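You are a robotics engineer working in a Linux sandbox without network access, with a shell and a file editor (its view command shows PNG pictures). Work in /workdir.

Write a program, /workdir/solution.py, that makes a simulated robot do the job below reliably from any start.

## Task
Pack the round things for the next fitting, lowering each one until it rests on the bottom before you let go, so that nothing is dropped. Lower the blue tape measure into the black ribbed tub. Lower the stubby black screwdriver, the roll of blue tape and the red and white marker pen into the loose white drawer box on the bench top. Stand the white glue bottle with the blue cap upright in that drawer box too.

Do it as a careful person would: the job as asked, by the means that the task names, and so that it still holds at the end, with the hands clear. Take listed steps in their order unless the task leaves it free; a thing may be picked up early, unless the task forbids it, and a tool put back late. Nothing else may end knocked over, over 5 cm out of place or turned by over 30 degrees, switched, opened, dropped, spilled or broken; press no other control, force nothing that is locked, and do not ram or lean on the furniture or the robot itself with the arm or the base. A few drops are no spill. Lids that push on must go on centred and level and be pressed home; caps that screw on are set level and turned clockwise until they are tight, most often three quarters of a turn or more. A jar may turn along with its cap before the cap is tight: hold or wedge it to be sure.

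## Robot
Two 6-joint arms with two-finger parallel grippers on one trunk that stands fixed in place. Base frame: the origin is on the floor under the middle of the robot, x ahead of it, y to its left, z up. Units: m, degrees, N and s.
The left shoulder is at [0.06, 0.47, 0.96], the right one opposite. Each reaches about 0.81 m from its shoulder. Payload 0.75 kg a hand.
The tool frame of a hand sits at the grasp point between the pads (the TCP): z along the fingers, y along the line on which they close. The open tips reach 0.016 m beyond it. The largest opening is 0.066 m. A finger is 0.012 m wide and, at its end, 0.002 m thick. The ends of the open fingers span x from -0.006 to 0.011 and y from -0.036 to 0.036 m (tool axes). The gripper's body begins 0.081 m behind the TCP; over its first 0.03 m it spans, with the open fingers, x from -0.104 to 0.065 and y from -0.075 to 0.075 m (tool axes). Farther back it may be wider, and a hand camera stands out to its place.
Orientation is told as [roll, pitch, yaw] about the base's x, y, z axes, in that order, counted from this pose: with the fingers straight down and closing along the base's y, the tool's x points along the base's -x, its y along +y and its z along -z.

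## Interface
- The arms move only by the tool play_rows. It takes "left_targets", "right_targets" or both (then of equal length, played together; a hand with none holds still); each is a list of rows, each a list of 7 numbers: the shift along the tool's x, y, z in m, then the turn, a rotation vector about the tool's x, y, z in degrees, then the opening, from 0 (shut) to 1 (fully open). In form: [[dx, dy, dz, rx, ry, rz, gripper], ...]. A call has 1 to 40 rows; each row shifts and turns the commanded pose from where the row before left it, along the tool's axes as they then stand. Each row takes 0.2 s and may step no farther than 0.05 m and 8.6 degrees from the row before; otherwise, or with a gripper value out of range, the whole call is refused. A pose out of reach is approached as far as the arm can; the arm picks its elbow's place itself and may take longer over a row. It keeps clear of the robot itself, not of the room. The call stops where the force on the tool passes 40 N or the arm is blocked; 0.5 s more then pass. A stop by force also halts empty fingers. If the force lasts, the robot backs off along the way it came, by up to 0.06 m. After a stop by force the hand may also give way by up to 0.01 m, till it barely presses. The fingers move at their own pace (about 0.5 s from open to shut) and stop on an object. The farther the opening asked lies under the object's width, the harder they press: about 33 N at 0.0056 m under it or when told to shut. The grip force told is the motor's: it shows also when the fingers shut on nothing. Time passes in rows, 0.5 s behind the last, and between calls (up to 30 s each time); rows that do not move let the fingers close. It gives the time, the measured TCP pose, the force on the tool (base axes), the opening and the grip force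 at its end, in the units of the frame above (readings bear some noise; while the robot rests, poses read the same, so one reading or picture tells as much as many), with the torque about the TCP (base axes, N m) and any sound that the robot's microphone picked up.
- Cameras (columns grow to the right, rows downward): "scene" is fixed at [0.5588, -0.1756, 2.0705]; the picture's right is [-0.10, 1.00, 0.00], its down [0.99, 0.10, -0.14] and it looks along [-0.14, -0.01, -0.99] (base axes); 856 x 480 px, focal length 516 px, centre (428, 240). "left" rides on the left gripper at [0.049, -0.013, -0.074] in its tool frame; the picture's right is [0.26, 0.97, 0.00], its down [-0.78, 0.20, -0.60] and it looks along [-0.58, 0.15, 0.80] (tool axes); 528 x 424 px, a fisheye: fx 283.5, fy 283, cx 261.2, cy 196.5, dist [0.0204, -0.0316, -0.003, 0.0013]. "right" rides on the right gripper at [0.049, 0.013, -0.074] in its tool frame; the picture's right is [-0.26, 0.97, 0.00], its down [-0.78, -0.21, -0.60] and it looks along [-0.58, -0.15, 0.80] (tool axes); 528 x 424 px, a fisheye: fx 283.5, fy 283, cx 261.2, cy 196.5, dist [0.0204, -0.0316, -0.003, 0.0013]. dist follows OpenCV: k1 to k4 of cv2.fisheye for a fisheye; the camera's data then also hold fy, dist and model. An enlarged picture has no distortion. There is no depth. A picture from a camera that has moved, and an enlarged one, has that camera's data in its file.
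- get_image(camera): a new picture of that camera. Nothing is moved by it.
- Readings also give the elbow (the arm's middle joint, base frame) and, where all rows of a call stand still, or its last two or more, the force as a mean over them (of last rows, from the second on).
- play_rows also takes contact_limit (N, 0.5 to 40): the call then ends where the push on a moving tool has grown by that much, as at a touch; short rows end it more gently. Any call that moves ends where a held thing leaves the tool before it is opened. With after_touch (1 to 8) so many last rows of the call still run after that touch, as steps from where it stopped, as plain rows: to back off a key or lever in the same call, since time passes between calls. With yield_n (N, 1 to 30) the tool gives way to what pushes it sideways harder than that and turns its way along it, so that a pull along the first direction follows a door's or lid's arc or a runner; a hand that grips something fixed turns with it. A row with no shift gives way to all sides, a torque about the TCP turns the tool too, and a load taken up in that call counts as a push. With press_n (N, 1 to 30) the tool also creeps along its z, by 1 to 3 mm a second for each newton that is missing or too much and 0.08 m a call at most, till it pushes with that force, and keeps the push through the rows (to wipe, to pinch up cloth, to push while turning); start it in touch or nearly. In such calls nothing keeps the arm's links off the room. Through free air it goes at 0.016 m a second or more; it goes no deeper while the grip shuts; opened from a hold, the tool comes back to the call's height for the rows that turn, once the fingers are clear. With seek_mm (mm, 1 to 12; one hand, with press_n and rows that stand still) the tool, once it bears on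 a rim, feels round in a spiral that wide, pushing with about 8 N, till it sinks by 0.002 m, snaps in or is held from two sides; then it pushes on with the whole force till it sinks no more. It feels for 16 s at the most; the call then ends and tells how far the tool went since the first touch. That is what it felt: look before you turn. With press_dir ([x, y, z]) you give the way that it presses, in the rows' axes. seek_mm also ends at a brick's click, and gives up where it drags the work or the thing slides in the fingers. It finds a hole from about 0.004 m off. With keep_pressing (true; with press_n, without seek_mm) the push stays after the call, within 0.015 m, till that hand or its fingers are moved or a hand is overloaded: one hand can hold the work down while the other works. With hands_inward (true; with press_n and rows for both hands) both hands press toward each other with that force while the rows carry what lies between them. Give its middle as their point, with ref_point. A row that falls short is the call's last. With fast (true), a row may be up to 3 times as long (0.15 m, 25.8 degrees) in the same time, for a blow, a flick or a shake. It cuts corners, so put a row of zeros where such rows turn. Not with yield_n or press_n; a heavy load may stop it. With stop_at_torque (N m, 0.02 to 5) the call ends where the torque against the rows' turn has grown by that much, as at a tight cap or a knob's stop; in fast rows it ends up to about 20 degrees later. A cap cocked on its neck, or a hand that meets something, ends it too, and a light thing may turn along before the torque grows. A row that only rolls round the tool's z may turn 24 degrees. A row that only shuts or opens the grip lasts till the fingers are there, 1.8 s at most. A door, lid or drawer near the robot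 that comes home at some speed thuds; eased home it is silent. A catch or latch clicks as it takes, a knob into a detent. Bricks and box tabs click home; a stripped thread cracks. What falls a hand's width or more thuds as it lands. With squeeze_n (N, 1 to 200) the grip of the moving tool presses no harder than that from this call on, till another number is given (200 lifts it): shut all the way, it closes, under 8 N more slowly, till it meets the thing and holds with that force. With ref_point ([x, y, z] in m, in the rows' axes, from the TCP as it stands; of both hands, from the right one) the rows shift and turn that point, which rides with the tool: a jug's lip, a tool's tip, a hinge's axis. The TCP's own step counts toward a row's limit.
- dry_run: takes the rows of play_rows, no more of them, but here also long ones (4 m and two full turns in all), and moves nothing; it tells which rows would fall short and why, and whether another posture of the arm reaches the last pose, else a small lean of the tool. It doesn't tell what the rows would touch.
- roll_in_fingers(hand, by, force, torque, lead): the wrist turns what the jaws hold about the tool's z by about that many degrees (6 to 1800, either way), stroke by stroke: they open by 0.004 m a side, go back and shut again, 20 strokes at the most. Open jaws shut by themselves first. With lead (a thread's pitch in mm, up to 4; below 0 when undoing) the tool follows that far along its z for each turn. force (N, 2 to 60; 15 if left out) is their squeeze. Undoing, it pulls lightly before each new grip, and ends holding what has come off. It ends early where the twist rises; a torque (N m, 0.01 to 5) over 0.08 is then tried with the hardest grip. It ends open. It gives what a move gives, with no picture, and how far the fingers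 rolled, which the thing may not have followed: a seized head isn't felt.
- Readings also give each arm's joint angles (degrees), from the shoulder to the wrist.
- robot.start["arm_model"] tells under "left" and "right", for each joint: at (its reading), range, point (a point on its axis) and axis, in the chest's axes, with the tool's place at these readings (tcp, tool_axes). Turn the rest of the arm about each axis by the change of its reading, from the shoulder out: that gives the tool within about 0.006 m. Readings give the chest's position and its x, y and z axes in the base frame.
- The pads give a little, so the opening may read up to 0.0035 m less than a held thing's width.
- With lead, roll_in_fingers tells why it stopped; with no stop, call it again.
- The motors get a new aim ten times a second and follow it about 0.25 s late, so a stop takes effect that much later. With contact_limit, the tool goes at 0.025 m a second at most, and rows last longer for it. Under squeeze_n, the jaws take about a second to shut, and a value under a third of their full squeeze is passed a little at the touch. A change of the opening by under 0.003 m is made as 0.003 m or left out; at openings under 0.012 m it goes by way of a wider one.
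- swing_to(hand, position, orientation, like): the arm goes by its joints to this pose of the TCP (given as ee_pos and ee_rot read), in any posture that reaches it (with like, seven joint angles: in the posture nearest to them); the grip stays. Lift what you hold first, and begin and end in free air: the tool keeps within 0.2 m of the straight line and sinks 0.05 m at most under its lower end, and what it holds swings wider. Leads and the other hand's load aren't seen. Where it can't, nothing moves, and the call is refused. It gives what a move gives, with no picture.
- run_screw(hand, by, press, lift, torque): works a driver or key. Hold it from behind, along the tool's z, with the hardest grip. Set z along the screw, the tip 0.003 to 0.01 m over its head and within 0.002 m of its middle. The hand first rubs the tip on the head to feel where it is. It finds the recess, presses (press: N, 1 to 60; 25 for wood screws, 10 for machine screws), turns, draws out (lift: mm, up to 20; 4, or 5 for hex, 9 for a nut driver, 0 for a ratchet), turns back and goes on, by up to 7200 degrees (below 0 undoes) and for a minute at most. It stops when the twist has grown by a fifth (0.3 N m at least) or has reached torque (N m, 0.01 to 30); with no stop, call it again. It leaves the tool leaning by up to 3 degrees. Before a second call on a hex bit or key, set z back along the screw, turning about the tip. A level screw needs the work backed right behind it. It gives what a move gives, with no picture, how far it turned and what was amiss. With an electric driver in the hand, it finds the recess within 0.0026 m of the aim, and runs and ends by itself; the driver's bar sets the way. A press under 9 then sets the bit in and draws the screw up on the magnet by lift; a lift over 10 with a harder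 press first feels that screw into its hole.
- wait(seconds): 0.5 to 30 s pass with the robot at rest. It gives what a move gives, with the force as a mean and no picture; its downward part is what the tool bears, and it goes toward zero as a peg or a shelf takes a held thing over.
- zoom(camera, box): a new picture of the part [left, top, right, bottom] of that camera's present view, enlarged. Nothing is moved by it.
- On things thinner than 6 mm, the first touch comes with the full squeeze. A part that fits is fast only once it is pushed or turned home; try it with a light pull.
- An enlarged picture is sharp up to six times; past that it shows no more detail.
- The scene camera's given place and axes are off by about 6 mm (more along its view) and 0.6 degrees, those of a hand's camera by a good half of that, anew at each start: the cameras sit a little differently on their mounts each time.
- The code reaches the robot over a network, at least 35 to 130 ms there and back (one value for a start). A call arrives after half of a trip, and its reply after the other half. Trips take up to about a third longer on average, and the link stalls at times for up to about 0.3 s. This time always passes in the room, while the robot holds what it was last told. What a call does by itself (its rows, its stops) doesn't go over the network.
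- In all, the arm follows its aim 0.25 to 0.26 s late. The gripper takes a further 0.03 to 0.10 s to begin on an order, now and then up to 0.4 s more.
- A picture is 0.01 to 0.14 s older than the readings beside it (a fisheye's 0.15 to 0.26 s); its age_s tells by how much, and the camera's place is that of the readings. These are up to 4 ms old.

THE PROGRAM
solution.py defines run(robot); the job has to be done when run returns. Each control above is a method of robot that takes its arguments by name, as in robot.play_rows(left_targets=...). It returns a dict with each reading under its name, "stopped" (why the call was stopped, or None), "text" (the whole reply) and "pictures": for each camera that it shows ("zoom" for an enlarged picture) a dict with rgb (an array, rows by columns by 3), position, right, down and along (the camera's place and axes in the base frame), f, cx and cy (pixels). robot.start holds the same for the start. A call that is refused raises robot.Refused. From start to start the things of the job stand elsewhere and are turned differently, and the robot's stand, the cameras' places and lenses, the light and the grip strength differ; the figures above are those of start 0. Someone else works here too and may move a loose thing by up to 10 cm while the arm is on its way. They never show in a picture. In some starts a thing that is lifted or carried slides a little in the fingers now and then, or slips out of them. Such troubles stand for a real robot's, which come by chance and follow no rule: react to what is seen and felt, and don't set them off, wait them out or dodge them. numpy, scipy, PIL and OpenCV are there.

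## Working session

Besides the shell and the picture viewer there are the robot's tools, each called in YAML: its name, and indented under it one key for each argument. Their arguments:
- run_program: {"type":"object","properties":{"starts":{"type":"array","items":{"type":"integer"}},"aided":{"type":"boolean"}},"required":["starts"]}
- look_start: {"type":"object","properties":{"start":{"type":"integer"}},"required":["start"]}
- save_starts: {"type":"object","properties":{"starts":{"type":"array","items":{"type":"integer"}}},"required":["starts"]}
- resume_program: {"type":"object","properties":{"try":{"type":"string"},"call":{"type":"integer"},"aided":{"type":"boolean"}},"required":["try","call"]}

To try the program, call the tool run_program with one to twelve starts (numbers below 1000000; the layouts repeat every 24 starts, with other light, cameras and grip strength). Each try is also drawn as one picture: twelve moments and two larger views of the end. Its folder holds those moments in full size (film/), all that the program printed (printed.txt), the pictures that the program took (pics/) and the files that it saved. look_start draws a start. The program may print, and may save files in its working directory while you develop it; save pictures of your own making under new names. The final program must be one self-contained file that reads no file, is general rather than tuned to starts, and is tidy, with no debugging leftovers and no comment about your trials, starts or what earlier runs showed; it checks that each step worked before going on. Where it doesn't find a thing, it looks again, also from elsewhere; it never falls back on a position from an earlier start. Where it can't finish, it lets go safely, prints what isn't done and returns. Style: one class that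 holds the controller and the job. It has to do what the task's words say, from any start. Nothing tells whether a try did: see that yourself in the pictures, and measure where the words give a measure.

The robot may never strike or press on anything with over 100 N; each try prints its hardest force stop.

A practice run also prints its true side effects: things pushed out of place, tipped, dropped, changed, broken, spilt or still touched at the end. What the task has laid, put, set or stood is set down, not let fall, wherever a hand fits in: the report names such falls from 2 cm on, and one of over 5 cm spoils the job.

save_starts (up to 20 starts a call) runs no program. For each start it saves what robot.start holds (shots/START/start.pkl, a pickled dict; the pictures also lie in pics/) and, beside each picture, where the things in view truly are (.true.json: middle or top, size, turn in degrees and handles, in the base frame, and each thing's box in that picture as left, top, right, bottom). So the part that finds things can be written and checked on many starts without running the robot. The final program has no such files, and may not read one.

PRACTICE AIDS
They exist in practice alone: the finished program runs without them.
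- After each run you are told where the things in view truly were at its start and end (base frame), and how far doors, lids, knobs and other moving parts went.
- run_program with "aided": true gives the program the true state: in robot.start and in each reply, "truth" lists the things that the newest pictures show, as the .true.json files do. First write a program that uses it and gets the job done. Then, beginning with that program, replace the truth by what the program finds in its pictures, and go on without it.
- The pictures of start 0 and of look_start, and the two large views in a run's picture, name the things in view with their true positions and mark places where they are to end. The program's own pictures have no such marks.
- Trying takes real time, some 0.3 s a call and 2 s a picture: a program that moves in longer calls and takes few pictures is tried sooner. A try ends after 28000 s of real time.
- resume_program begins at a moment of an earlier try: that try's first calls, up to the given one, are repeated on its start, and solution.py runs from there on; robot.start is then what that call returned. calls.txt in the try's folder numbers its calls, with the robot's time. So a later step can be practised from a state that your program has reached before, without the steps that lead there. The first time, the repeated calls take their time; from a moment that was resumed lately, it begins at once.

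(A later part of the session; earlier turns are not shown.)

```bash
cd /workdir; ls; ls dev; wc -l dev/*.py; cat dev/p1_head.py
```

```text
dev
pics
runs
shots
solution.py
start0
viz
__pycache__
_all.py
cache
cl.py
col.py
colours.pkl
common.py
cp.py
cs.py
grip.py
kin.py
off.py
ov.py
ov2.py
p1_head.py
p2_vision.py
p3_rest.py
plat.py
rec.py
reg.py
rim.npy
rim.py
tail_collect.py
tips.py
tm.py
tp.py
tp2.py
tv.py
  1170 dev/_all.py
     8 dev/cl.py
    18 dev/col.py
    35 dev/common.py
    13 dev/cp.py
    23 dev/cs.py
    21 dev/grip.py
    43 dev/kin.py
    61 dev/off.py
     9 dev/ov.py
    15 dev/ov2.py
   422 dev/p1_head.py
   229 dev/p2_vision.py
   519 dev/p3_rest.py
    12 dev/plat.py
    26 dev/rec.py
    86 dev/reg.py
    17 dev/rim.py
    19 dev/tail_collect.py
    28 dev/tips.py
    12 dev/tm.py
    25 dev/tp.py
    20 dev/tp2.py
    13 dev/tv.py
  2844 total
"""Packs a tape measure into a tub, and a screwdriver, a roll of tape, a marker and a glue bottle into a drawer box.

The overhead camera measures where everything lies, and its picture of the bench top is the frame of reference.
Each arm is calibrated against that picture by matching the wood grain that its hand camera sees. Every thing is then
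moved by a grasp and a resting place that are checked for reach and clearance, and is lowered until it is felt to rest.

Lengths are in metres and angles in radians. A pose is a 4 x 4 matrix; most helpers also take stacks of poses.
"""
import itertools
from types import SimpleNamespace as Record

import cv2
import numpy as np
from scipy.optimize import least_squares
from scipy.spatial.transform import Rotation

DEG = np.pi / 180


# ---------------------------------------------------------------------------------------------------------- geometry

def turn(axis, angle):
    """Pose that turns about the x (0), y (1) or z (2) axis."""
    angle = np.asarray(angle, float)
    pose = np.broadcast_to(np.eye(4), angle.shape + (4, 4)).copy()
    i, j = (axis + 1) % 3, (axis + 2) % 3
    pose[..., i, i] = pose[..., j, j] = np.cos(angle)
    pose[..., j, i], pose[..., i, j] = np.sin(angle), -np.sin(angle)
    return pose


def shift(x=0.0, y=0.0, z=0.0):
    """Pose that shifts without turning."""
    offset = np.stack(np.broadcast_arrays(x, y, z), -1)
    pose = np.broadcast_to(np.eye(4), offset.shape[:-1] + (4, 4)).copy()
    pose[..., :3, 3] = offset
    return pose


def pose_from(position, rotation):
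    pose = shift(*np.moveaxis(np.asarray(position, float), -1, 0))
    pose[..., :3, :3] = rotation
    return pose


def pointing_down(yaw=0.0, lean=0.0, roll=0.0):
    """Tool orientation: fingers down, then rolled sideways, leant forward and turned about the vertical."""
    return turn(2, yaw) @ turn(1, -np.asarray(lean)) @ turn(0, roll) @ turn(1, np.pi)


def carry(pose, points):
    """The points, given in a pose's own frame, in the frame outside it."""
    return points @ np.swapaxes(pose[..., :3, :3], -1, -2) + pose[..., None, :3, 3]


def heading(pose):
    return np.arctan2(pose[..., 1, 0], pose[..., 0, 0])


def wrap(angle):
    return (angle + np.pi) % (2 * np.pi) - np.pi


def lattice(*axes):
    """All combinations of the given coordinates, one a row."""
    return np.stack(np.meshgrid(*axes, indexing="ij"), -1).reshape(-1, len(axes))


def lathe(axis, *profile):
    """Points on a body of revolution about the x (0) or z (2) axis, from pairs of (place on the axis, radius)."""
    angle = np.arange(24) * np.pi / 12
    rings = [np.stack([np.full(24, at), r * np.cos(angle), r * np.sin(angle)], 1) for at, r in profile]
    return np.roll(np.vstack(rings), axis, 1)


def climb(score, start, steps, rounds=4):
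    """Pattern search for the parameters with the highest score; the steps are halved in each round."""
    directions = lattice(*[[-1, 0, 1]] * len(steps))
    directions = directions[np.isin(np.abs(directions).sum(1), (1, 2))]
    best, top = np.array(start, float), score(start)
    for halving in range(rounds):
        moves = np.unique(directions * steps, axis=0) / 2 ** halving
        improved = True
        while improved:
            improved = False
            for move in moves:
                value = score(best + move)
                if value > top:
                    best, top, improved = best + move, value, True
    return best, top


# ------------------------------------------------------------------------------------------------------------- robot

SIDE = {"left": 1, "right": -1}
FULL_OPENING = 0.066
FINGER_X = 0.0022                                       # the fingers' middle line in the tool frame
TIP_CORNERS = np.array([[0.0076, -0.034, 0.016], [0.0076, 0.034, 0.016]])      # as a hand camera sees them, open
PLATFORM_FRONT, PLATFORM_TOP = 0.185, 0.84
# Working ranges of azimuth, shoulder, elbow, forearm roll, wrist pitch and wrist roll. The elbow stays bent, since
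# joint friction reads as a large force on a stretched arm, and the wrist stays away from its singularity.
JOINT_LOW = np.array([-120, -45, 41, -100, 22, -165]) * DEG
JOINT_HIGH = np.array([120, 66, 150, 100, 120, 165]) * DEG
FAST, MODERATE, SLOW, CREEP = 0.035, 0.02, 0.01, 0.006          # metres a row
JOINT_COMFORT = np.array([5, 5, 20, 50, 15, 60]) * DEG           # nearer to the ends of the ranges, a pose costs more
HOVER = {"pick": 0.08, "bench": 0.05, "tub": 0.1, "box": 0.125}  # the hand comes straight down from these heights
GAPS = np.array([0.004, 0.006, 0.008, 0.01, 0.013, 0.016, 0.02, 0.025, 0.03])    # the steps in which room is measured
RELAY_COST = 2.0                                                # what it costs to put a thing down and take it anew
# Poses of the left hand from which it looks at the bench: x, y, z, and yaw and lean in degrees. The right mirrors them.
LOOKOUTS = [(0.29, 0.27, 1.07, -70, 0), (0.33, 0.36, 1.07, 10, 0), (0.37, 0.30, 1.07, -85, 20),
            (0.33, 0.10, 1.06, 25, 0), (0.34, 0.08, 1.06, -100, 15)]


def forward(arm, joints):
    """Tool pose for the joint angles."""
    q = np.moveaxis(np.asarray(joints), -1, 0)
    upper, fore, hand = (shift(z=length) for length in arm.links)
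    return (shift(*arm.shoulder) @ turn(2, q[0]) @ turn(1, q[1]) @ upper @ turn(1, q[2]) @ fore
            @ turn(2, q[3]) @ turn(1, q[4]) @ turn(2, q[5]) @ hand)


def wrist_offset(arm, tool):
    return tool[..., :3, 3] - arm.links[2] * tool[..., :3, 2] - arm.shoulder


def inverse(arm, tool):
    """Joint angles for a tool pose, elbow up. A pose out of reach gives a straight elbow."""
    upper, fore, _ = arm.links
    x, y, z = np.moveaxis(wrist_offset(arm, tool), -1, 0)
    azimuth = np.arctan2(y, x)
    elbow = np.arccos(np.clip((x * x + y * y + z * z - upper ** 2 - fore ** 2) / (2 * upper * fore), -1, 1))
    shoulder = np.arctan2(np.hypot(x, y), z) - np.arctan2(fore * np.sin(elbow), upper + fore * np.cos(elbow))
    w = turn(1, -shoulder - elbow) @ turn(2, -azimuth) @ tool
    return np.stack([azimuth, shoulder, elbow, np.arctan2(w[..., 1, 2], w[..., 0, 2]),
                     np.arccos(np.clip(w[..., 2, 2], -1, 1)), np.arctan2(w[..., 2, 1], -w[..., 2, 0])], -1)


def lean_into_reach(arm, tools):
    """The poses, each leant outward about its TCP by as much as it takes to keep the elbow bent."""
    tools = tools.copy()
    outward = tools[:, :3, 3] - arm.shoulder
    azimuth = np.arctan2(outward[:, 1], outward[:, 0])
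    nudge = (turn(2, azimuth) @ turn(1, -0.5 * DEG) @ turn(2, -azimuth))[:, :3, :3]
    for _ in range(60):
        stretched = inverse(arm, tools)[:, 2] < JOINT_LOW[2]
        if not stretched.any():
            break
        tools[stretched, :3, :3] = nudge[stretched] @ tools[stretched, :3, :3]
    return tools


def sweep(arm, start, end):
    """Closely spaced tool poses from start to end, going round the shoulder and never unwinding the wrist."""
    def polar(tool):
        x, y, z = tool[:3, 3] - arm.shoulder
        roll, pitch, yaw = Rotation.from_matrix((tool @ turn(1, np.pi))[:3, :3]).as_euler("xyz")
        return np.array([np.hypot(x, y), np.arctan2(y, x), z, wrap(yaw - np.arctan2(y, x)), -pitch, roll])

    a, b = polar(start), polar(end)
    count = int(np.linalg.norm((b - a) * [1, 0.6, 1, 0.12, 0.2, 0.2]) / 0.008) + 2
    radius, azimuth, z, yaw, lean, roll = np.linspace(a, b, count).T
    places = shift(*arm.shoulder) @ shift(radius * np.cos(azimuth), radius * np.sin(azimuth), z)
    return lean_into_reach(arm, places @ pointing_down(azimuth + yaw, lean, roll))


def finger_points(opening):
    """Points on the outline of both wedge-shaped fingers, in the tool frame."""
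    depth, across, outer = lattice(np.linspace(0, 0.09, 10), [-1, 0, 1], [0, 1]).T
    half_width = np.interp(depth, [0, 0.071, 0.09], [0.006, 0.029, 0.022])
    flank = opening / 2 + np.where(outer, np.interp(depth, [0, 0.066], [0.003, 0.029]), 0.001 + 0.07 * depth)
    return np.stack([np.stack([FINGER_X + across * half_width, side * flank, 0.016 - depth], 1) for side in (-1, 1)])


HAND_POINTS = np.vstack([
    lattice([-0.02, FINGER_X, 0.024], np.linspace(-0.077, 0.077, 13), [-0.075]),            # finger rail
    lattice([-0.033, 0.037], np.linspace(-0.077, 0.077, 9), [-0.1]),
    lattice([0.035, 0.05, 0.066], [-0.024, -0.008, 0.008, 0.024], [-0.073, -0.092]),        # hand camera
    lattice([-0.107, -0.085, -0.06], [-0.025, 0, 0.025], [-0.096, -0.13]),                  # bracket
    lattice([-0.033, 0, 0.033], [-0.033, 0.033], np.linspace(-0.115, -0.235, 7)),           # wrist
])


# ------------------------------------------------------------------------------------------------------------ things

BENCH = 0.82
BOX_HALF, BOX_WALL, BOX_RUNNER, BOX_HEIGHT, BOX_FLOOR = np.array([0.2525, 0.1725]), 0.0135, 0.011, 0.1, 0.011
TUB_INNER, TUB_RIM, TUB_RADIUS, TUB_HEIGHT, TUB_FLOOR = 0.048, 0.061, 0.067, 0.071, 0.007
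CLUTTER_HEIGHT = 0.04                                   # of the tools and parts that lie about
WALL_GAP = 0.11                                         # from the bench's left edge to the wall of the room
JOB = {"tape measure": "tub", "screwdriver": "box", "tape roll": "box", "marker": "box", "glue bottle": "box"}

UNSEEN, WOOD, WHITE, DARK, BLUE, RED = range(6)
# For each paint: how well a pixel of each label above agrees with it, and the mix of the logarithms of red, green
# and blue that steps up at its edge.
PAINT = {"black": ((0, -1, -0.5, 1, 0, -1), (-1.3, 0, 0)), "black or blue": ((0, -0.5, 0, 1, 1, -1), (-1.5, 0, 0.3)),
         "blue": ((0, -1, -1, 0, 1, -1), (-1.5, 0, 0.75)), "red": ((0, -0.5, -0.5, -0.5, -1, 1), (1.5, -1.7, 0)),
         "white": ((0, -0.5, 1, 0, 0, 0), (-1.5, 0, 3)), "steel": ((0, 0, 1, 1, 1, -1), (-3, 0, 1)),
         "hole": ((0, 1, 1, 0, -1, 0), (1.5, 0, -0.75))}


def tape_case():
    """Points on the tape measure's case: an arch on a flat foot, with a disc on either side."""
    angle = np.arange(9) * np.pi / 8
    arch = np.stack([0.034 * np.cos(angle) - 0.001, 0.031 + 0.034 * np.sin(angle)], 1)
    x, z = np.vstack([arch, [[-0.035, 0.015], [-0.032, 0], [-0.01, 0], [0.013, 0], [0.036, 0], [0.036, 0.018]]]).T
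    discs = carry(shift(z=0.03) @ turn(0, 90 * DEG), lathe(2, (-0.016, 0.025), (0.016, 0.025)))
    return np.vstack([np.stack([x, np.full(len(x), y), z], 1) for y in (-0.0135, 0.0135)] + [discs])


# parts: convex pieces with their paint and their weight in a match, in the order in which they cover each other.
# rests: the ways in which the thing can lie, first the one that it is to end in.
# key: the labels, the place and the inner, outer and surrounding radius of the patch by which it is first spotted.
# squeeze: how hard the fingers close on it, in newtons.
SHAPES = {
    "tub": Record(
        parts=[("black", 0.3, lathe(2, (0, 0.054), (0.071, 0.067))), ("black", 0.7, lathe(2, (0.071, 0.067)))],
        rests=[shift()], round=True, key=((DARK, BLUE), (0, 0, 0.06), 0.025, 0.06, 0.08)),
    "tape measure": Record(
        parts=[("black or blue", 0.75, tape_case()),
               ("blue", 0.25, carry(shift(0.017, 0, 0.06) @ turn(1, 30 * DEG), lathe(2, (0, 0.008), (0.003, 0.007))))],
        rests=[shift()], round=False, key=((BLUE,), (0.018, 0, 0.062), 0, 0.007, 0.016), squeeze=30),
    "screwdriver": Record(
        parts=[("steel", 0.3, carry(shift(z=-0.005), lathe(0, (0, 0.003), (0.0475, 0.003)))),
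               ("black", 0.7, lathe(0, (-0.0475, 0.011), (-0.042, 0.016), (-0.028, 0.0175), (0.003, 0.012)))],
        rests=[shift(z=0.0165)], round=False, key=((DARK,), (-0.023, 0, 0), 0, 0.016, 0.032), squeeze=30),
    "tape roll": Record(
        parts=[("blue", 0.7, lathe(2, (0, 0.055), (0.024, 0.055))), ("hole", 0.3, lathe(2, (0.024, 0.041)))],
        rests=[shift()], round=True, key=((BLUE,), (0, 0, 0.02), 0.043, 0.054, 0.065), squeeze=25),
    "marker": Record(
        parts=[("white", 0.35, lathe(0, (-0.058, 0.008), (0.018, 0.008))),
               ("red", 0.45, lathe(0, (0.021, 0.0092), (0.0675, 0.0085))),
               ("red", 0.2, lathe(0, (-0.0675, 0.007), (-0.059, 0.007)))],
        rests=[shift(z=0.009)], round=False, key=((RED,), (0.044, 0, 0), 0, 0.009, 0.026), squeeze=30),
    "glue bottle": Record(
        parts=[("white", 0.3, lathe(2, (0, 0.026), (0.005, 0.028), (0.11, 0.028), (0.127, 0.015))),
               ("blue", 0.4, lathe(2, (0.127, 0.014), (0.142, 0.014))),
               ("blue", 0.3, lathe(2, (0.142, 0.0095), (0.17, 0.0085)))],
        rests=[shift(), shift(x=-0.085, z=0.028) @ turn(1, 90 * DEG)], round=True,
        key=((BLUE,), (0, 0, 0.142), 0, 0.011, 0.035), squeeze=20),
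}

# The grips on each thing, in its own frame: x and y of the place that is gripped, the height of the fingertips, the
# tool z that comes over that place, the width there, a cost, and the tool's leans in degrees with their costs.
LEANS = {0: 0, 14: 0.1, -14: 0.2, 28: 0.4, -28: 0.6, 40: 1.0}
GRIPS = {
    "tape measure": [(0, 0, 0.031, 0, 0.032, 0, LEANS)],
    "screwdriver": [(-0.026, 0, -0.0115, 0, 0.035, 0, LEANS)],
    "tape roll": [(0, 0.0465, 0.006, -0.004, 0.017, 0, {0: 0, 12: 0.2, -12: 0.3, 24: 0.7, -24: 0.9, 34: 1.5})],
    "marker": [(x, 0, -0.007, 0, 0.017, cost, LEANS) for x, cost in ((0.002, 0), (-0.035, 0.6), (0.038, 0.6))],
    "glue bottle": [(0, 0, 0.128, 0.008, 0.028, 0, {30: 0, 42: 0.1, 15: 0.3, 52: 0.6}),
                    (0, 0, 0.065, 0.002, 0.056, 1.5, {52: 0, 45: 0.3, 60: 0.3})],
}


def outline_points(name):
    """Points on a thing's surface, close enough together for judging clearances."""
    pieces = []
    for *_, points in SHAPES[name].parts:
        first, second = np.array_split(points, 2)
        pieces += [points[::3], ((first + second) / 2)[::4]]
    return np.vstack(pieces)


def grips_on(name):
    """The ways to hold a thing: its pose in the tool frame, the width gripped and a cost."""
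    for x, y, tips, pad, width, cost, leans in GRIPS[name]:
        for yaw, lean in itertools.product((0,) if SHAPES[name].round else (0, 180), leans):
            attitude = pointing_down(yaw * DEG, lean * DEG)
            ahead = carry(attitude, np.array([[FINGER_X, 0, pad]]))[0]
            lowest = carry(attitude, finger_points(width)[0])[:, 2].min()
            tool = shift(x - ahead[0], y - ahead[1], tips - lowest) @ attitude
            yield Record(name=name, pose=np.linalg.inv(tool), width=width, cost=cost + leans[lean])


def gaps_to(name, poses, points):
    """How far each set of points (columns) stays from the thing at each of its resting poses (rows)."""
    outline = outline_points(name)
    low, high = outline.min(0), outline.max(0)
    radius = (high - low)[1] / 2
    gaps = []
    for inverse_pose in np.linalg.inv(poses):
        x, y, z = np.moveaxis(carry(inverse_pose, points), -1, 0)
        aside = np.hypot(x - np.clip(x, low[0] + radius, high[0] - radius), y) - radius
        gaps.append(np.maximum(aside, z - high[2]).min(-1))
    return np.array(gaps)


def clearance(terrain, points):
    """The widest of the GAPS that each set of points keeps from the terrain, or zero."""
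    ceilings = terrain.ceilings[cells_of(points)]
    return np.append(0, GAPS)[(points[..., 2:] > ceilings).all(-2).sum(-1)]


def crowding(gap, least, ample):
    """Cost of a gap: none if it is ample, 1 at its least, and out of the question below that."""
    return np.where(gap < least, np.inf, (np.maximum(ample - gap, 0) / (ample - least)) ** 2)


# ---------------------------------------------------------------------------------------------------------- pictures

MAP_CORNER, MAP_SIZE, CELL = np.array([0.1, -0.8]), np.array([0.85, 1.55]), 0.002       # the part of the room that is mapped
WOOD_COLOUR = np.array([190.0, 140.0, 95.0])            # pictures are balanced so that the bench top has this colour


def view_of(picture):
    """A picture with its camera: lens data, and a pose whose x, y and z are right, down and along."""
    axes = Rotation.from_matrix(np.stack([picture[key] for key in ("right", "down", "along")], 1)).as_matrix()
    return Record(rgb=picture["rgb"], pose=pose_from(picture["position"], axes), dist=picture.get("dist"),
                  focal=np.array([picture["f"], picture.get("fy", picture["f"])]),
                  centre=np.array([picture["cx"], picture["cy"]]), gain=np.ones(3), hidden=[])


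def project(view, points):
    """Pixel coordinates of the points; whole numbers are the middles of pixels."""
    local = (points - view.pose[:3, 3]) @ view.pose[:3, :3]
    if view.dist is None:
        scale = 1 / np.maximum(local[..., 2:], 1e-3)
    else:
        radius = np.linalg.norm(local[..., :2], axis=-1, keepdims=True) + 1e-9
        angle = np.arctan2(radius, local[..., 2:])
        scale = angle * np.polyval([*view.dist[::-1], 1], np.minimum(angle, 1.5) ** 2) / radius
    return local[..., :2] * scale * view.focal + view.centre - 0.5


def sample(view, points):
    """The balanced colours that the view shows at a grid of points; black where it doesn't reach."""
    pixels = project(view, points).astype(np.float32)
    colours = cv2.remap(view.rgb, pixels[..., 0], pixels[..., 1], cv2.INTER_LINEAR, borderMode=cv2.BORDER_REPLICATE)
    inside = ((pixels >= 0) & (pixels <= np.array(view.rgb.shape[1::-1]) - 1)).all(-1)
    return ((colours + 1.0) * view.gain * inside[..., None]).astype(np.float32)


def cells_of(points):
    """Rows and columns of the map's cells under the points."""
    cells = np.clip((points[..., :2] - MAP_CORNER) / CELL + 0.5, 0, MAP_SIZE / CELL - 1).astype(int)
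    return cells[..., 0], cells[..., 1]


def map_points(step=CELL, height=BENCH):
    x, y = (corner + step * np.arange(round(size / step)) for corner, size in zip(MAP_CORNER, MAP_SIZE))
    return lattice(x, y, [height]).reshape(len(x), len(y), 3)


def disc(radius):
    """A round patch of the map's cells."""
    size = round(radius / CELL)
    return (np.hypot(*np.mgrid[-size:size + 1, -size:size + 1]) < size + 0.4).astype(np.uint8)


def balance(colours):
    """The gain that gives the wood among these pixels its standard colour."""
    colours = colours.reshape(-1, 3).astype(float)
    red, green, blue = colours.T
    warm = colours[(red > 70) & (green > 0.6 * red) & (green < 0.92 * red) & (blue < green)]
    if len(warm) < 100:
        raise RuntimeError("the bench top can't be seen")
    coolness = warm[:, 2] / warm[:, 0]
    return WOOD_COLOUR / np.median(warm[np.abs(coolness - np.percentile(coolness, 20)) < 0.05], 0)


def label(colours):
    red, green, blue = np.moveaxis(cv2.GaussianBlur(colours, (0, 0), 0.7), -1, 0)
    wood = blue < np.interp(green, [35, 50, 100, 200], [0.5, 0.72, 0.76, 0.82]) * green
    return np.select([colours[..., 0] == 0, blue > 1.05 * red + 6, (green < 0.6 * red) & (red > 90), wood, red < 115],
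                     [UNSEEN, BLUE, RED, WOOD, DARK], WHITE).astype(np.uint8)


def grain(colours):
    """The fine pattern of the wood at even contrast, zero off the wood, and where the wood is."""
    def blur(image, sigma):
        return cv2.GaussianBlur(image, (0, 0), sigma)

    wood = cv2.erode((label(blur(colours, 1.5) * (colours > 0)) == WOOD).astype(np.uint8), np.ones((7, 7), np.uint8))
    wood = wood.astype(np.float32)
    light = np.log(colours[..., 1] + 0.5 * colours[..., 2] + 8) * wood
    detail = (blur(light, 1.3) / (blur(wood, 1.3) + 1e-4) - blur(light, 5) / (blur(wood, 5) + 1e-4)) * wood
    contrast = np.sqrt(blur(detail ** 2, 12) / (blur(wood, 12) + 1e-3)) + 0.004
    return np.tanh(detail / contrast / 2), wood


def fill(canvas, pixels, value):
    """Fills the convex hull of the pixels, and gives its corners."""
    hull = cv2.convexHull(np.round(np.clip(pixels, -2000, 2000) * 16).astype(np.int32))
    cv2.fillConvexPoly(canvas, hull, value, shift=4)
    return hull[:, 0] / 16


def walk_round(corners, count=40):
    """Evenly spaced points on a convex polygon, and the outward normals there."""
    loop = np.vstack([corners, corners[:1]])
    distance = np.concatenate([[0], np.cumsum(np.hypot(*np.diff(loop, axis=0).T))])
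    points = np.stack([np.interp(np.arange(count) / count * distance[-1], distance, values) for values in loop.T], 1)
    across = (np.roll(points, -1, 0) - np.roll(points, 1, 0))[:, ::-1] * [1, -1]
    return points, across / (np.hypot(*across.T)[:, None] + 1e-9)


def appraise(near, name, pose):
    """How well a thing at that pose explains a close-up: its parts must have their colours and edges, and end there.

    The score is 1 at the best. With it come the shares of the thing that are seen, and that show bare wood instead.
    """
    parts, canvas = SHAPES[name].parts, np.zeros_like(near.labels)
    outlines = [fill(canvas, project(near, carry(pose, points)), 6 * number)
                for number, (*_, points) in enumerate(parts, 1)]
    coded = canvas + near.labels
    counts = cv2.calcHist([coded], [0], None, [24], [0, 24]).reshape(4, 6)[1:]
    match = Record(score=0, seen=0, bare=0)
    for number, ((paint, weight, _), outline, count) in enumerate(zip(parts, outlines, counts), 1):
        agreement, mix = PAINT[paint]
        points, normals = walk_round(outline)
        probes = (points + np.array([-2.5, -1, 1, 2.5, 6])[:, None, None] * normals).astype(np.float32)
        inside, *_, outside = cv2.remap(coded, probes, None, cv2.INTER_NEAREST)
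        exposed = inside // 6 <= number
        shades = cv2.remap(near.shades, probes, None, cv2.INTER_LINEAR, borderValue=(np.nan,) * 3) @ mix
        spill = np.isin(outside, (DARK, near.foreign)) * (name in ("tape measure", "screwdriver"))
        edges = (np.tanh(shades[0] + shades[1] - shades[2] - shades[3]) - spill)[exposed]
        share = count / (count.sum() + 1e-9)
        match.score += weight * 0.4 * (share @ agreement) / max(share[WOOD:].sum(), 0.6)
        match.score += weight * 0.6 * np.nansum(edges) / max(np.isfinite(edges).sum(), 0.5 * len(edges), 10)
        match.seen += weight * share[WOOD:].sum()
        match.bare += weight * share[WOOD] * (agreement[WOOD] < 0)
    return match
```

```bash
cd /workdir; cat dev/p2_vision.py
```

```text
# --------------------------------------------------------------------------------------------------- controller and job

class Packer:
    """Does the job. A step that doesn't work out raises RuntimeError, and the job then starts from a new survey."""

    def __init__(self, robot):
        self.robot = robot
        self.reading = robot.start
        self.arms = {hand: self.new_arm(hand) for hand in SIDE}
        self.things = {}            # what the last survey found: name -> pose, way of resting, height of its support
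        self.scene = self.bench_grain = None
        self.bench_corner, self.clutter = shift(0.2, 0.5), np.zeros(map_points().shape[:2], bool)
        self.relays = dict.fromkeys(JOB, 0)

    def new_arm(self, hand):
        """An arm as its motors tell it ("read"), as it truly is ("true"), and the state of its control."""
        model, start = self.robot.start["arm_model"][hand], self.robot.start
        places = np.array([model["point"][1], model["point"][3], model["point"][5], model["tcp"]])
        read = Record(shoulder=places[0] + start["chest position"], links=np.linalg.norm(np.diff(places, axis=0), axis=1))
        tool = self.read_tool(hand)
        return Record(hand=hand, read=read, true=read, offsets=np.zeros(6), errors=np.zeros(16),
                      mount=np.linalg.inv(tool) @ view_of(start["pictures"][hand]).pose, mount_error=np.eye(4),
                      gain=None, sightings=[], tip_pixels=None, command=tool, lag=np.zeros((2, 6)),
                      opening=FULL_OPENING, held=None)

    # ---- seeing

    def photograph_scene(self):
        """The overhead view at twice its resolution, put together from four enlarged quarters."""
        height, width = self.robot.start["pictures"]["scene"]["rgb"].shape[:2]
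        quarters = [[view_of(self.robot.zoom(camera="scene", box=[x, y, x + width // 2, y + height // 2])
                             ["pictures"]["zoom"]) for x in (0, width // 2)] for y in (0, height // 2)]
        view = quarters[0][0]
        view.rgb = np.vstack([np.hstack([quarter.rgb for quarter in row]) for row in quarters])
        view.gain = balance(sample(view, map_points(0.005)[20:120]))
        return view

    def photograph_from(self, arm):
        """The hand camera's view, from where that camera is believed to be, with what the hand hides."""
        view = view_of(self.robot.get_image(camera=arm.hand)["pictures"][arm.hand])
        view.joints = inverse(arm.read, view.pose @ np.linalg.inv(arm.mount))
        view.pose = self.camera_pose(arm, view.joints)
        view.gain = balance(view.rgb) if arm.gain is None else arm.gain
        tool = forward(arm.true, view.joints + arm.offsets)
        view.hidden = list(carry(tool, finger_points(self.reading[f"{arm.hand}_width"])[:, :48]))
        if arm.held:
            view.hidden += [carry(tool @ arm.held.pose, points) for *_, points in SHAPES[arm.held.name].parts]
        return view

    @staticmethod
    def camera_pose(arm, joints):
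        return forward(arm.true, joints + arm.offsets) @ arm.mount_error @ arm.mount

    def close_up(self, view, centre, radius, dark=False):
        """An undistorted view of the surroundings of a point at a millimetre a pixel, as labels and log colours.

        What the hand hides counts as unseen, and so does the dark floor beyond the bench if a dark thing is sought.
        """
        eye, size = view.pose[:3, 3], int(radius * 1000)
        aim = Rotation.align_vectors([centre - eye], [[0, 0, 1]])[0].as_matrix()
        focal = np.linalg.norm(centre - eye) * 1000
        near = Record(pose=pose_from(eye, aim), dist=None, focal=focal, centre=size + 0.5,
                      foreign=WHITE if self.support_at(centre) == BENCH else DARK)
        down, right = (np.mgrid[:2 * size, :2 * size] - size) / focal
        rays = np.stack([right, down, np.ones_like(down)], -1) @ aim.T
        colours = sample(view, eye + rays)
        near.labels, hidden = label(colours), np.zeros(down.shape, np.uint8)
        for points in view.hidden:
            fill(hidden, project(near, points), 1)
        near.labels[cv2.dilate(hidden, np.ones((9, 9), np.uint8)) > 0] = UNSEEN
        if dark:
            ground = eye + rays * (BENCH - eye[2]) / np.minimum(rays[..., 2:], -1e-3)
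            near.labels[(self.bench_margin(ground) < 0.002) & (near.labels != BLUE)] = UNSEEN
        near.shades = np.log(cv2.GaussianBlur(colours, (0, 0), 0.6) + 10)
        near.shades[near.labels == UNSEEN] = np.nan
        return near

    def bench_margin(self, points):
        """How far inside the bench top's edges the points lie."""
        return (carry(np.linalg.inv(self.bench_corner), points)[..., :2] * [1, -1]).min(-1)

    def survey(self):
        """Finds the bench, the box and the things in a new overhead picture."""
        self.scene = self.photograph_scene()
        labels = label(sample(self.scene, map_points()))
        if self.bench_grain is None:
            self.bench_corner = self.find_bench(labels)
            self.bench_grain = grain(sample(self.scene, map_points(0.001)))[0]
        self.things = {}
        self.find_things(self.scene)
        self.clutter = self.find_clutter(labels)

    @staticmethod
    def find_bench(labels):
        """The pose of the bench top's front left corner; to the right and to the back the top goes beyond reach."""
        wood = cv2.morphologyEx((labels == WOOD).astype(np.uint8), cv2.MORPH_OPEN, np.ones((5, 5), np.uint8))
        _, regions, sizes, _ = cv2.connectedComponentsWithStats(wood)
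        wood = np.isin(regions, 1 + np.flatnonzero(sizes[1:, cv2.CC_STAT_AREA] > 2000))
        points = map_points()[wood]
        if len(points) < 10000:
            raise RuntimeError("the bench top can't be seen")
        edges = []
        for yaw in np.arange(-5, 5.1, 0.25) * DEG:
            x, y, _ = carry(turn(2, -yaw), points).T
            front, left = np.percentile(x, 0.2), np.percentile(y, 99.8)
            edges.append(((x < front + 0.006).sum() + (y > left - 0.006).sum(), yaw, front, left))
        _, yaw, front, left = max(edges)
        return turn(2, yaw) @ shift(front, left)

    def find_things(self, view):
        """Adds to the known things those that are still missing and show in the view."""
        if "box" not in self.things:
            self.find_box(view)
        if "box" not in self.things:
            return
        points = map_points()
        labels = label(sample(view, points))
        labels[(self.bench_margin(points) < 0) & (labels < BLUE)] = UNSEEN
        missing = [name for name in SHAPES if name not in self.things
                   and not any(arm.held and arm.held.name == name for arm in self.arms.values())]
        found = [thing for name in missing for spot in self.spot(name, points, labels)
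                 for thing in self.fit(name, view, spot)]
        self.candidates = found
        for thing in sorted(found, key=lambda thing: -thing.quality):
            if thing.quality > 0.5 and thing.name not in self.things and not self.is_taken(thing):
                self.things[thing.name] = thing

    def is_taken(self, thing):
        """Whether another known thing already accounts for what is seen at this one's place."""
        key = carry(thing.pose, np.array([SHAPES[thing.name].key[1]]))[0, :2]
        return any(np.linalg.norm(carry(other.pose, np.array([SHAPES[name].key[1]]))[0, :2] - key) < 0.02
                   for name, other in self.things.items() if name in JOB and thing.name in JOB)

    def find_box(self, view):
        """Finds the box by its rim, which is wood-coloured all round a white inside."""
        step, rim = 0.002, BENCH + BOX_HEIGHT
        colours = sample(view, map_points(step, rim))
        coolness = colours[..., 2] / (colours[..., 1] + 1e-3)
        warmth = np.where(colours[..., 0] > 100, np.clip((0.86 - coolness) / 0.09, 0, 1), 0.5).astype(np.float32)
        along, depth = lattice(np.linspace(-0.95, 0.95, 40), [0.002, 0.005, 0.009]).T
        inner = BOX_HALF - BOX_WALL
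        bands = np.array([np.vstack([np.roll(np.stack([side * (inner[k] + out * depth), along * inner[1 - k]], 1), k, 1)
                                     for k in (0, 1) for side in (-1, 1)]) for out in (1, -1)])

        def contrast(place):
            cells = ((bands @ turn(2, place[2])[:2, :2].T + place[:2] - MAP_CORNER) / step).astype(np.float32)
            on_rim, inside = cv2.remap(warmth, cells[..., 1], cells[..., 0], cv2.INTER_LINEAR, borderValue=0.5)
            return np.mean(on_rim - inside)

        coarse, guesses = cv2.resize(warmth - 0.5, None, fx=0.5, fy=0.5, interpolation=cv2.INTER_AREA), []
        for yaw in np.arange(0, 180, 2) * DEG:
            kernel = np.zeros((161, 161), np.float32)
            cells = np.round(bands @ turn(2, yaw)[:2, :2].T / (2 * step)).astype(int) + 80
            kernel[cells[..., 0], cells[..., 1]] = [[1], [-1]]
            _, top, _, (column, row) = cv2.minMaxLoc(cv2.filter2D(coarse, -1, kernel, borderType=cv2.BORDER_CONSTANT))
            guesses.append((top, *(MAP_CORNER + 2 * step * np.array([row, column])), yaw))
        (x, y, yaw), quality = climb(contrast, np.array(max(guesses)[1:]), [0.004, 0.004, DEG])
        if quality > 0.2:
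            self.things["box"] = Record(pose=shift(x, y, BENCH) @ turn(2, wrap(2 * yaw + np.pi) / 2 - np.pi / 2),
                                        quality=quality)

    @staticmethod
    def spot(name, points, labels):
        """A few places on the bench top in line with a patch of the thing's key colour and size."""
        colours, _, inner, outer, around = SHAPES[name].key
        radius = np.hypot(*np.mgrid[-48:49, -48:49]) * 0.002
        patch, ring = (radius >= inner) & (radius <= outer), (radius > around) & (radius < around + 0.012)
        kernel = patch / patch.sum() - 0.7 * ring / ring.sum()
        response = cv2.filter2D(np.isin(labels, colours).astype(np.float32), -1, kernel.astype(np.float32))
        response[points[..., 0] > 0.85] = 0
        spots = []
        while len(spots) < 6 and response.max() > 0.35:
            column, row = cv2.minMaxLoc(response)[3]
            spots.append(points[row, column])
            cv2.circle(response, (column, row), 22, 0, -1)
        return spots

    def fit(self, name, view, spot):
        """For each way of resting, the pose of the thing near the spot that best matches the view."""
        shape, eye = SHAPES[name], view.pose[:3, 3]
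        for way, rest in enumerate(shape.rests):
            key = carry(rest, np.array([shape.key[1]]))[0]
            support = self.support_at(spot + (eye - spot) * key[2] / (eye[2] - BENCH))
            place = spot + (eye - spot) * (support + key[2] - BENCH) / (eye[2] - BENCH)
            radius = np.linalg.norm(outline_points(name) - shape.key[1], axis=1).max() + 0.03
            near = self.close_up(view, place, radius, name in ("tub", "tape measure", "screwdriver"))
            yaws = np.arange(1 if shape.round and way == 0 else 48) * 7.5 * DEG
            poses = shift(*place[:2], support) @ turn(2, yaws) @ shift(*-key[:2]) @ rest
            scores = np.array([appraise(near, name, pose).score for pose in poses])
            for index in np.argsort(-scores)[:2]:
                if scores[index] > 0.15:
                    yield self.refit(near, Record(name=name, pose=poses[index], way=way, support=support))

    @staticmethod
    def refit(near, thing):
        """The thing, slid and turned on its support to where it best matches a close-up, with the match's quality."""
        name, middle = thing.name, thing.pose[:3, 3]

        def pose_at(move):
            return shift(*middle) @ shift(move[0], move[1]) @ turn(2, move[2]) @ shift(*-middle) @ thing.pose

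        steps = [0.004, 0.004, 0 if SHAPES[name].round and thing.way == 0 else 5 * DEG]
        move, quality = climb(lambda move: appraise(near, name, pose_at(move)).score, np.zeros(3), steps)
        return Record(**{**vars(thing), "pose": pose_at(move), "quality": quality})

    def support_at(self, place):
        """Height of what a thing at that place rests on."""
        return BENCH + (BOX_FLOOR if self.depth_in_box(place[None])[0] > 0 else 0)

    def depth_in_box(self, points):
        """How far inside the box's walls the points lie, seen from above."""
        local = carry(np.linalg.inv(self.things["box"].pose), points)
        return (BOX_HALF - BOX_WALL - np.abs(local[..., :2])).min(-1)

    def find_clutter(self, labels):
        """Map of all that lies on the bench and is none of the known things. Small pale patches are sunlight."""
        known, eye = np.zeros_like(labels), self.scene.pose[:3, 3]
        box = lattice([-1, 1], [-1, 1], [0, 1]) * [BOX_HALF[0] + BOX_RUNNER, BOX_HALF[1], BOX_HEIGHT]
        for name, thing in self.things.items():
            outline = carry(thing.pose, box if name == "box" else outline_points(name))
            shadow = eye + (outline - eye) * (BENCH - eye[2]) / (outline[:, 2:] - eye[2])
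            fill(known, (shadow[:, 1::-1] - MAP_CORNER[::-1]) / CELL, 1)
        other = (labels > WOOD) & (cv2.dilate(known, disc(0.016)) == 0) & (self.bench_margin(map_points()) > 0.01)
        other = cv2.morphologyEx(other.astype(np.uint8), cv2.MORPH_OPEN, disc(0.004))
        _, regions, sizes, _ = cv2.connectedComponentsWithStats(other)
        coloured = np.bincount(regions.ravel(), labels.ravel() > WHITE)
        return (other > 0) & ((coloured > 25) | (sizes[:, cv2.CC_STAT_AREA] * CELL ** 2 > 0.012))[regions]
```

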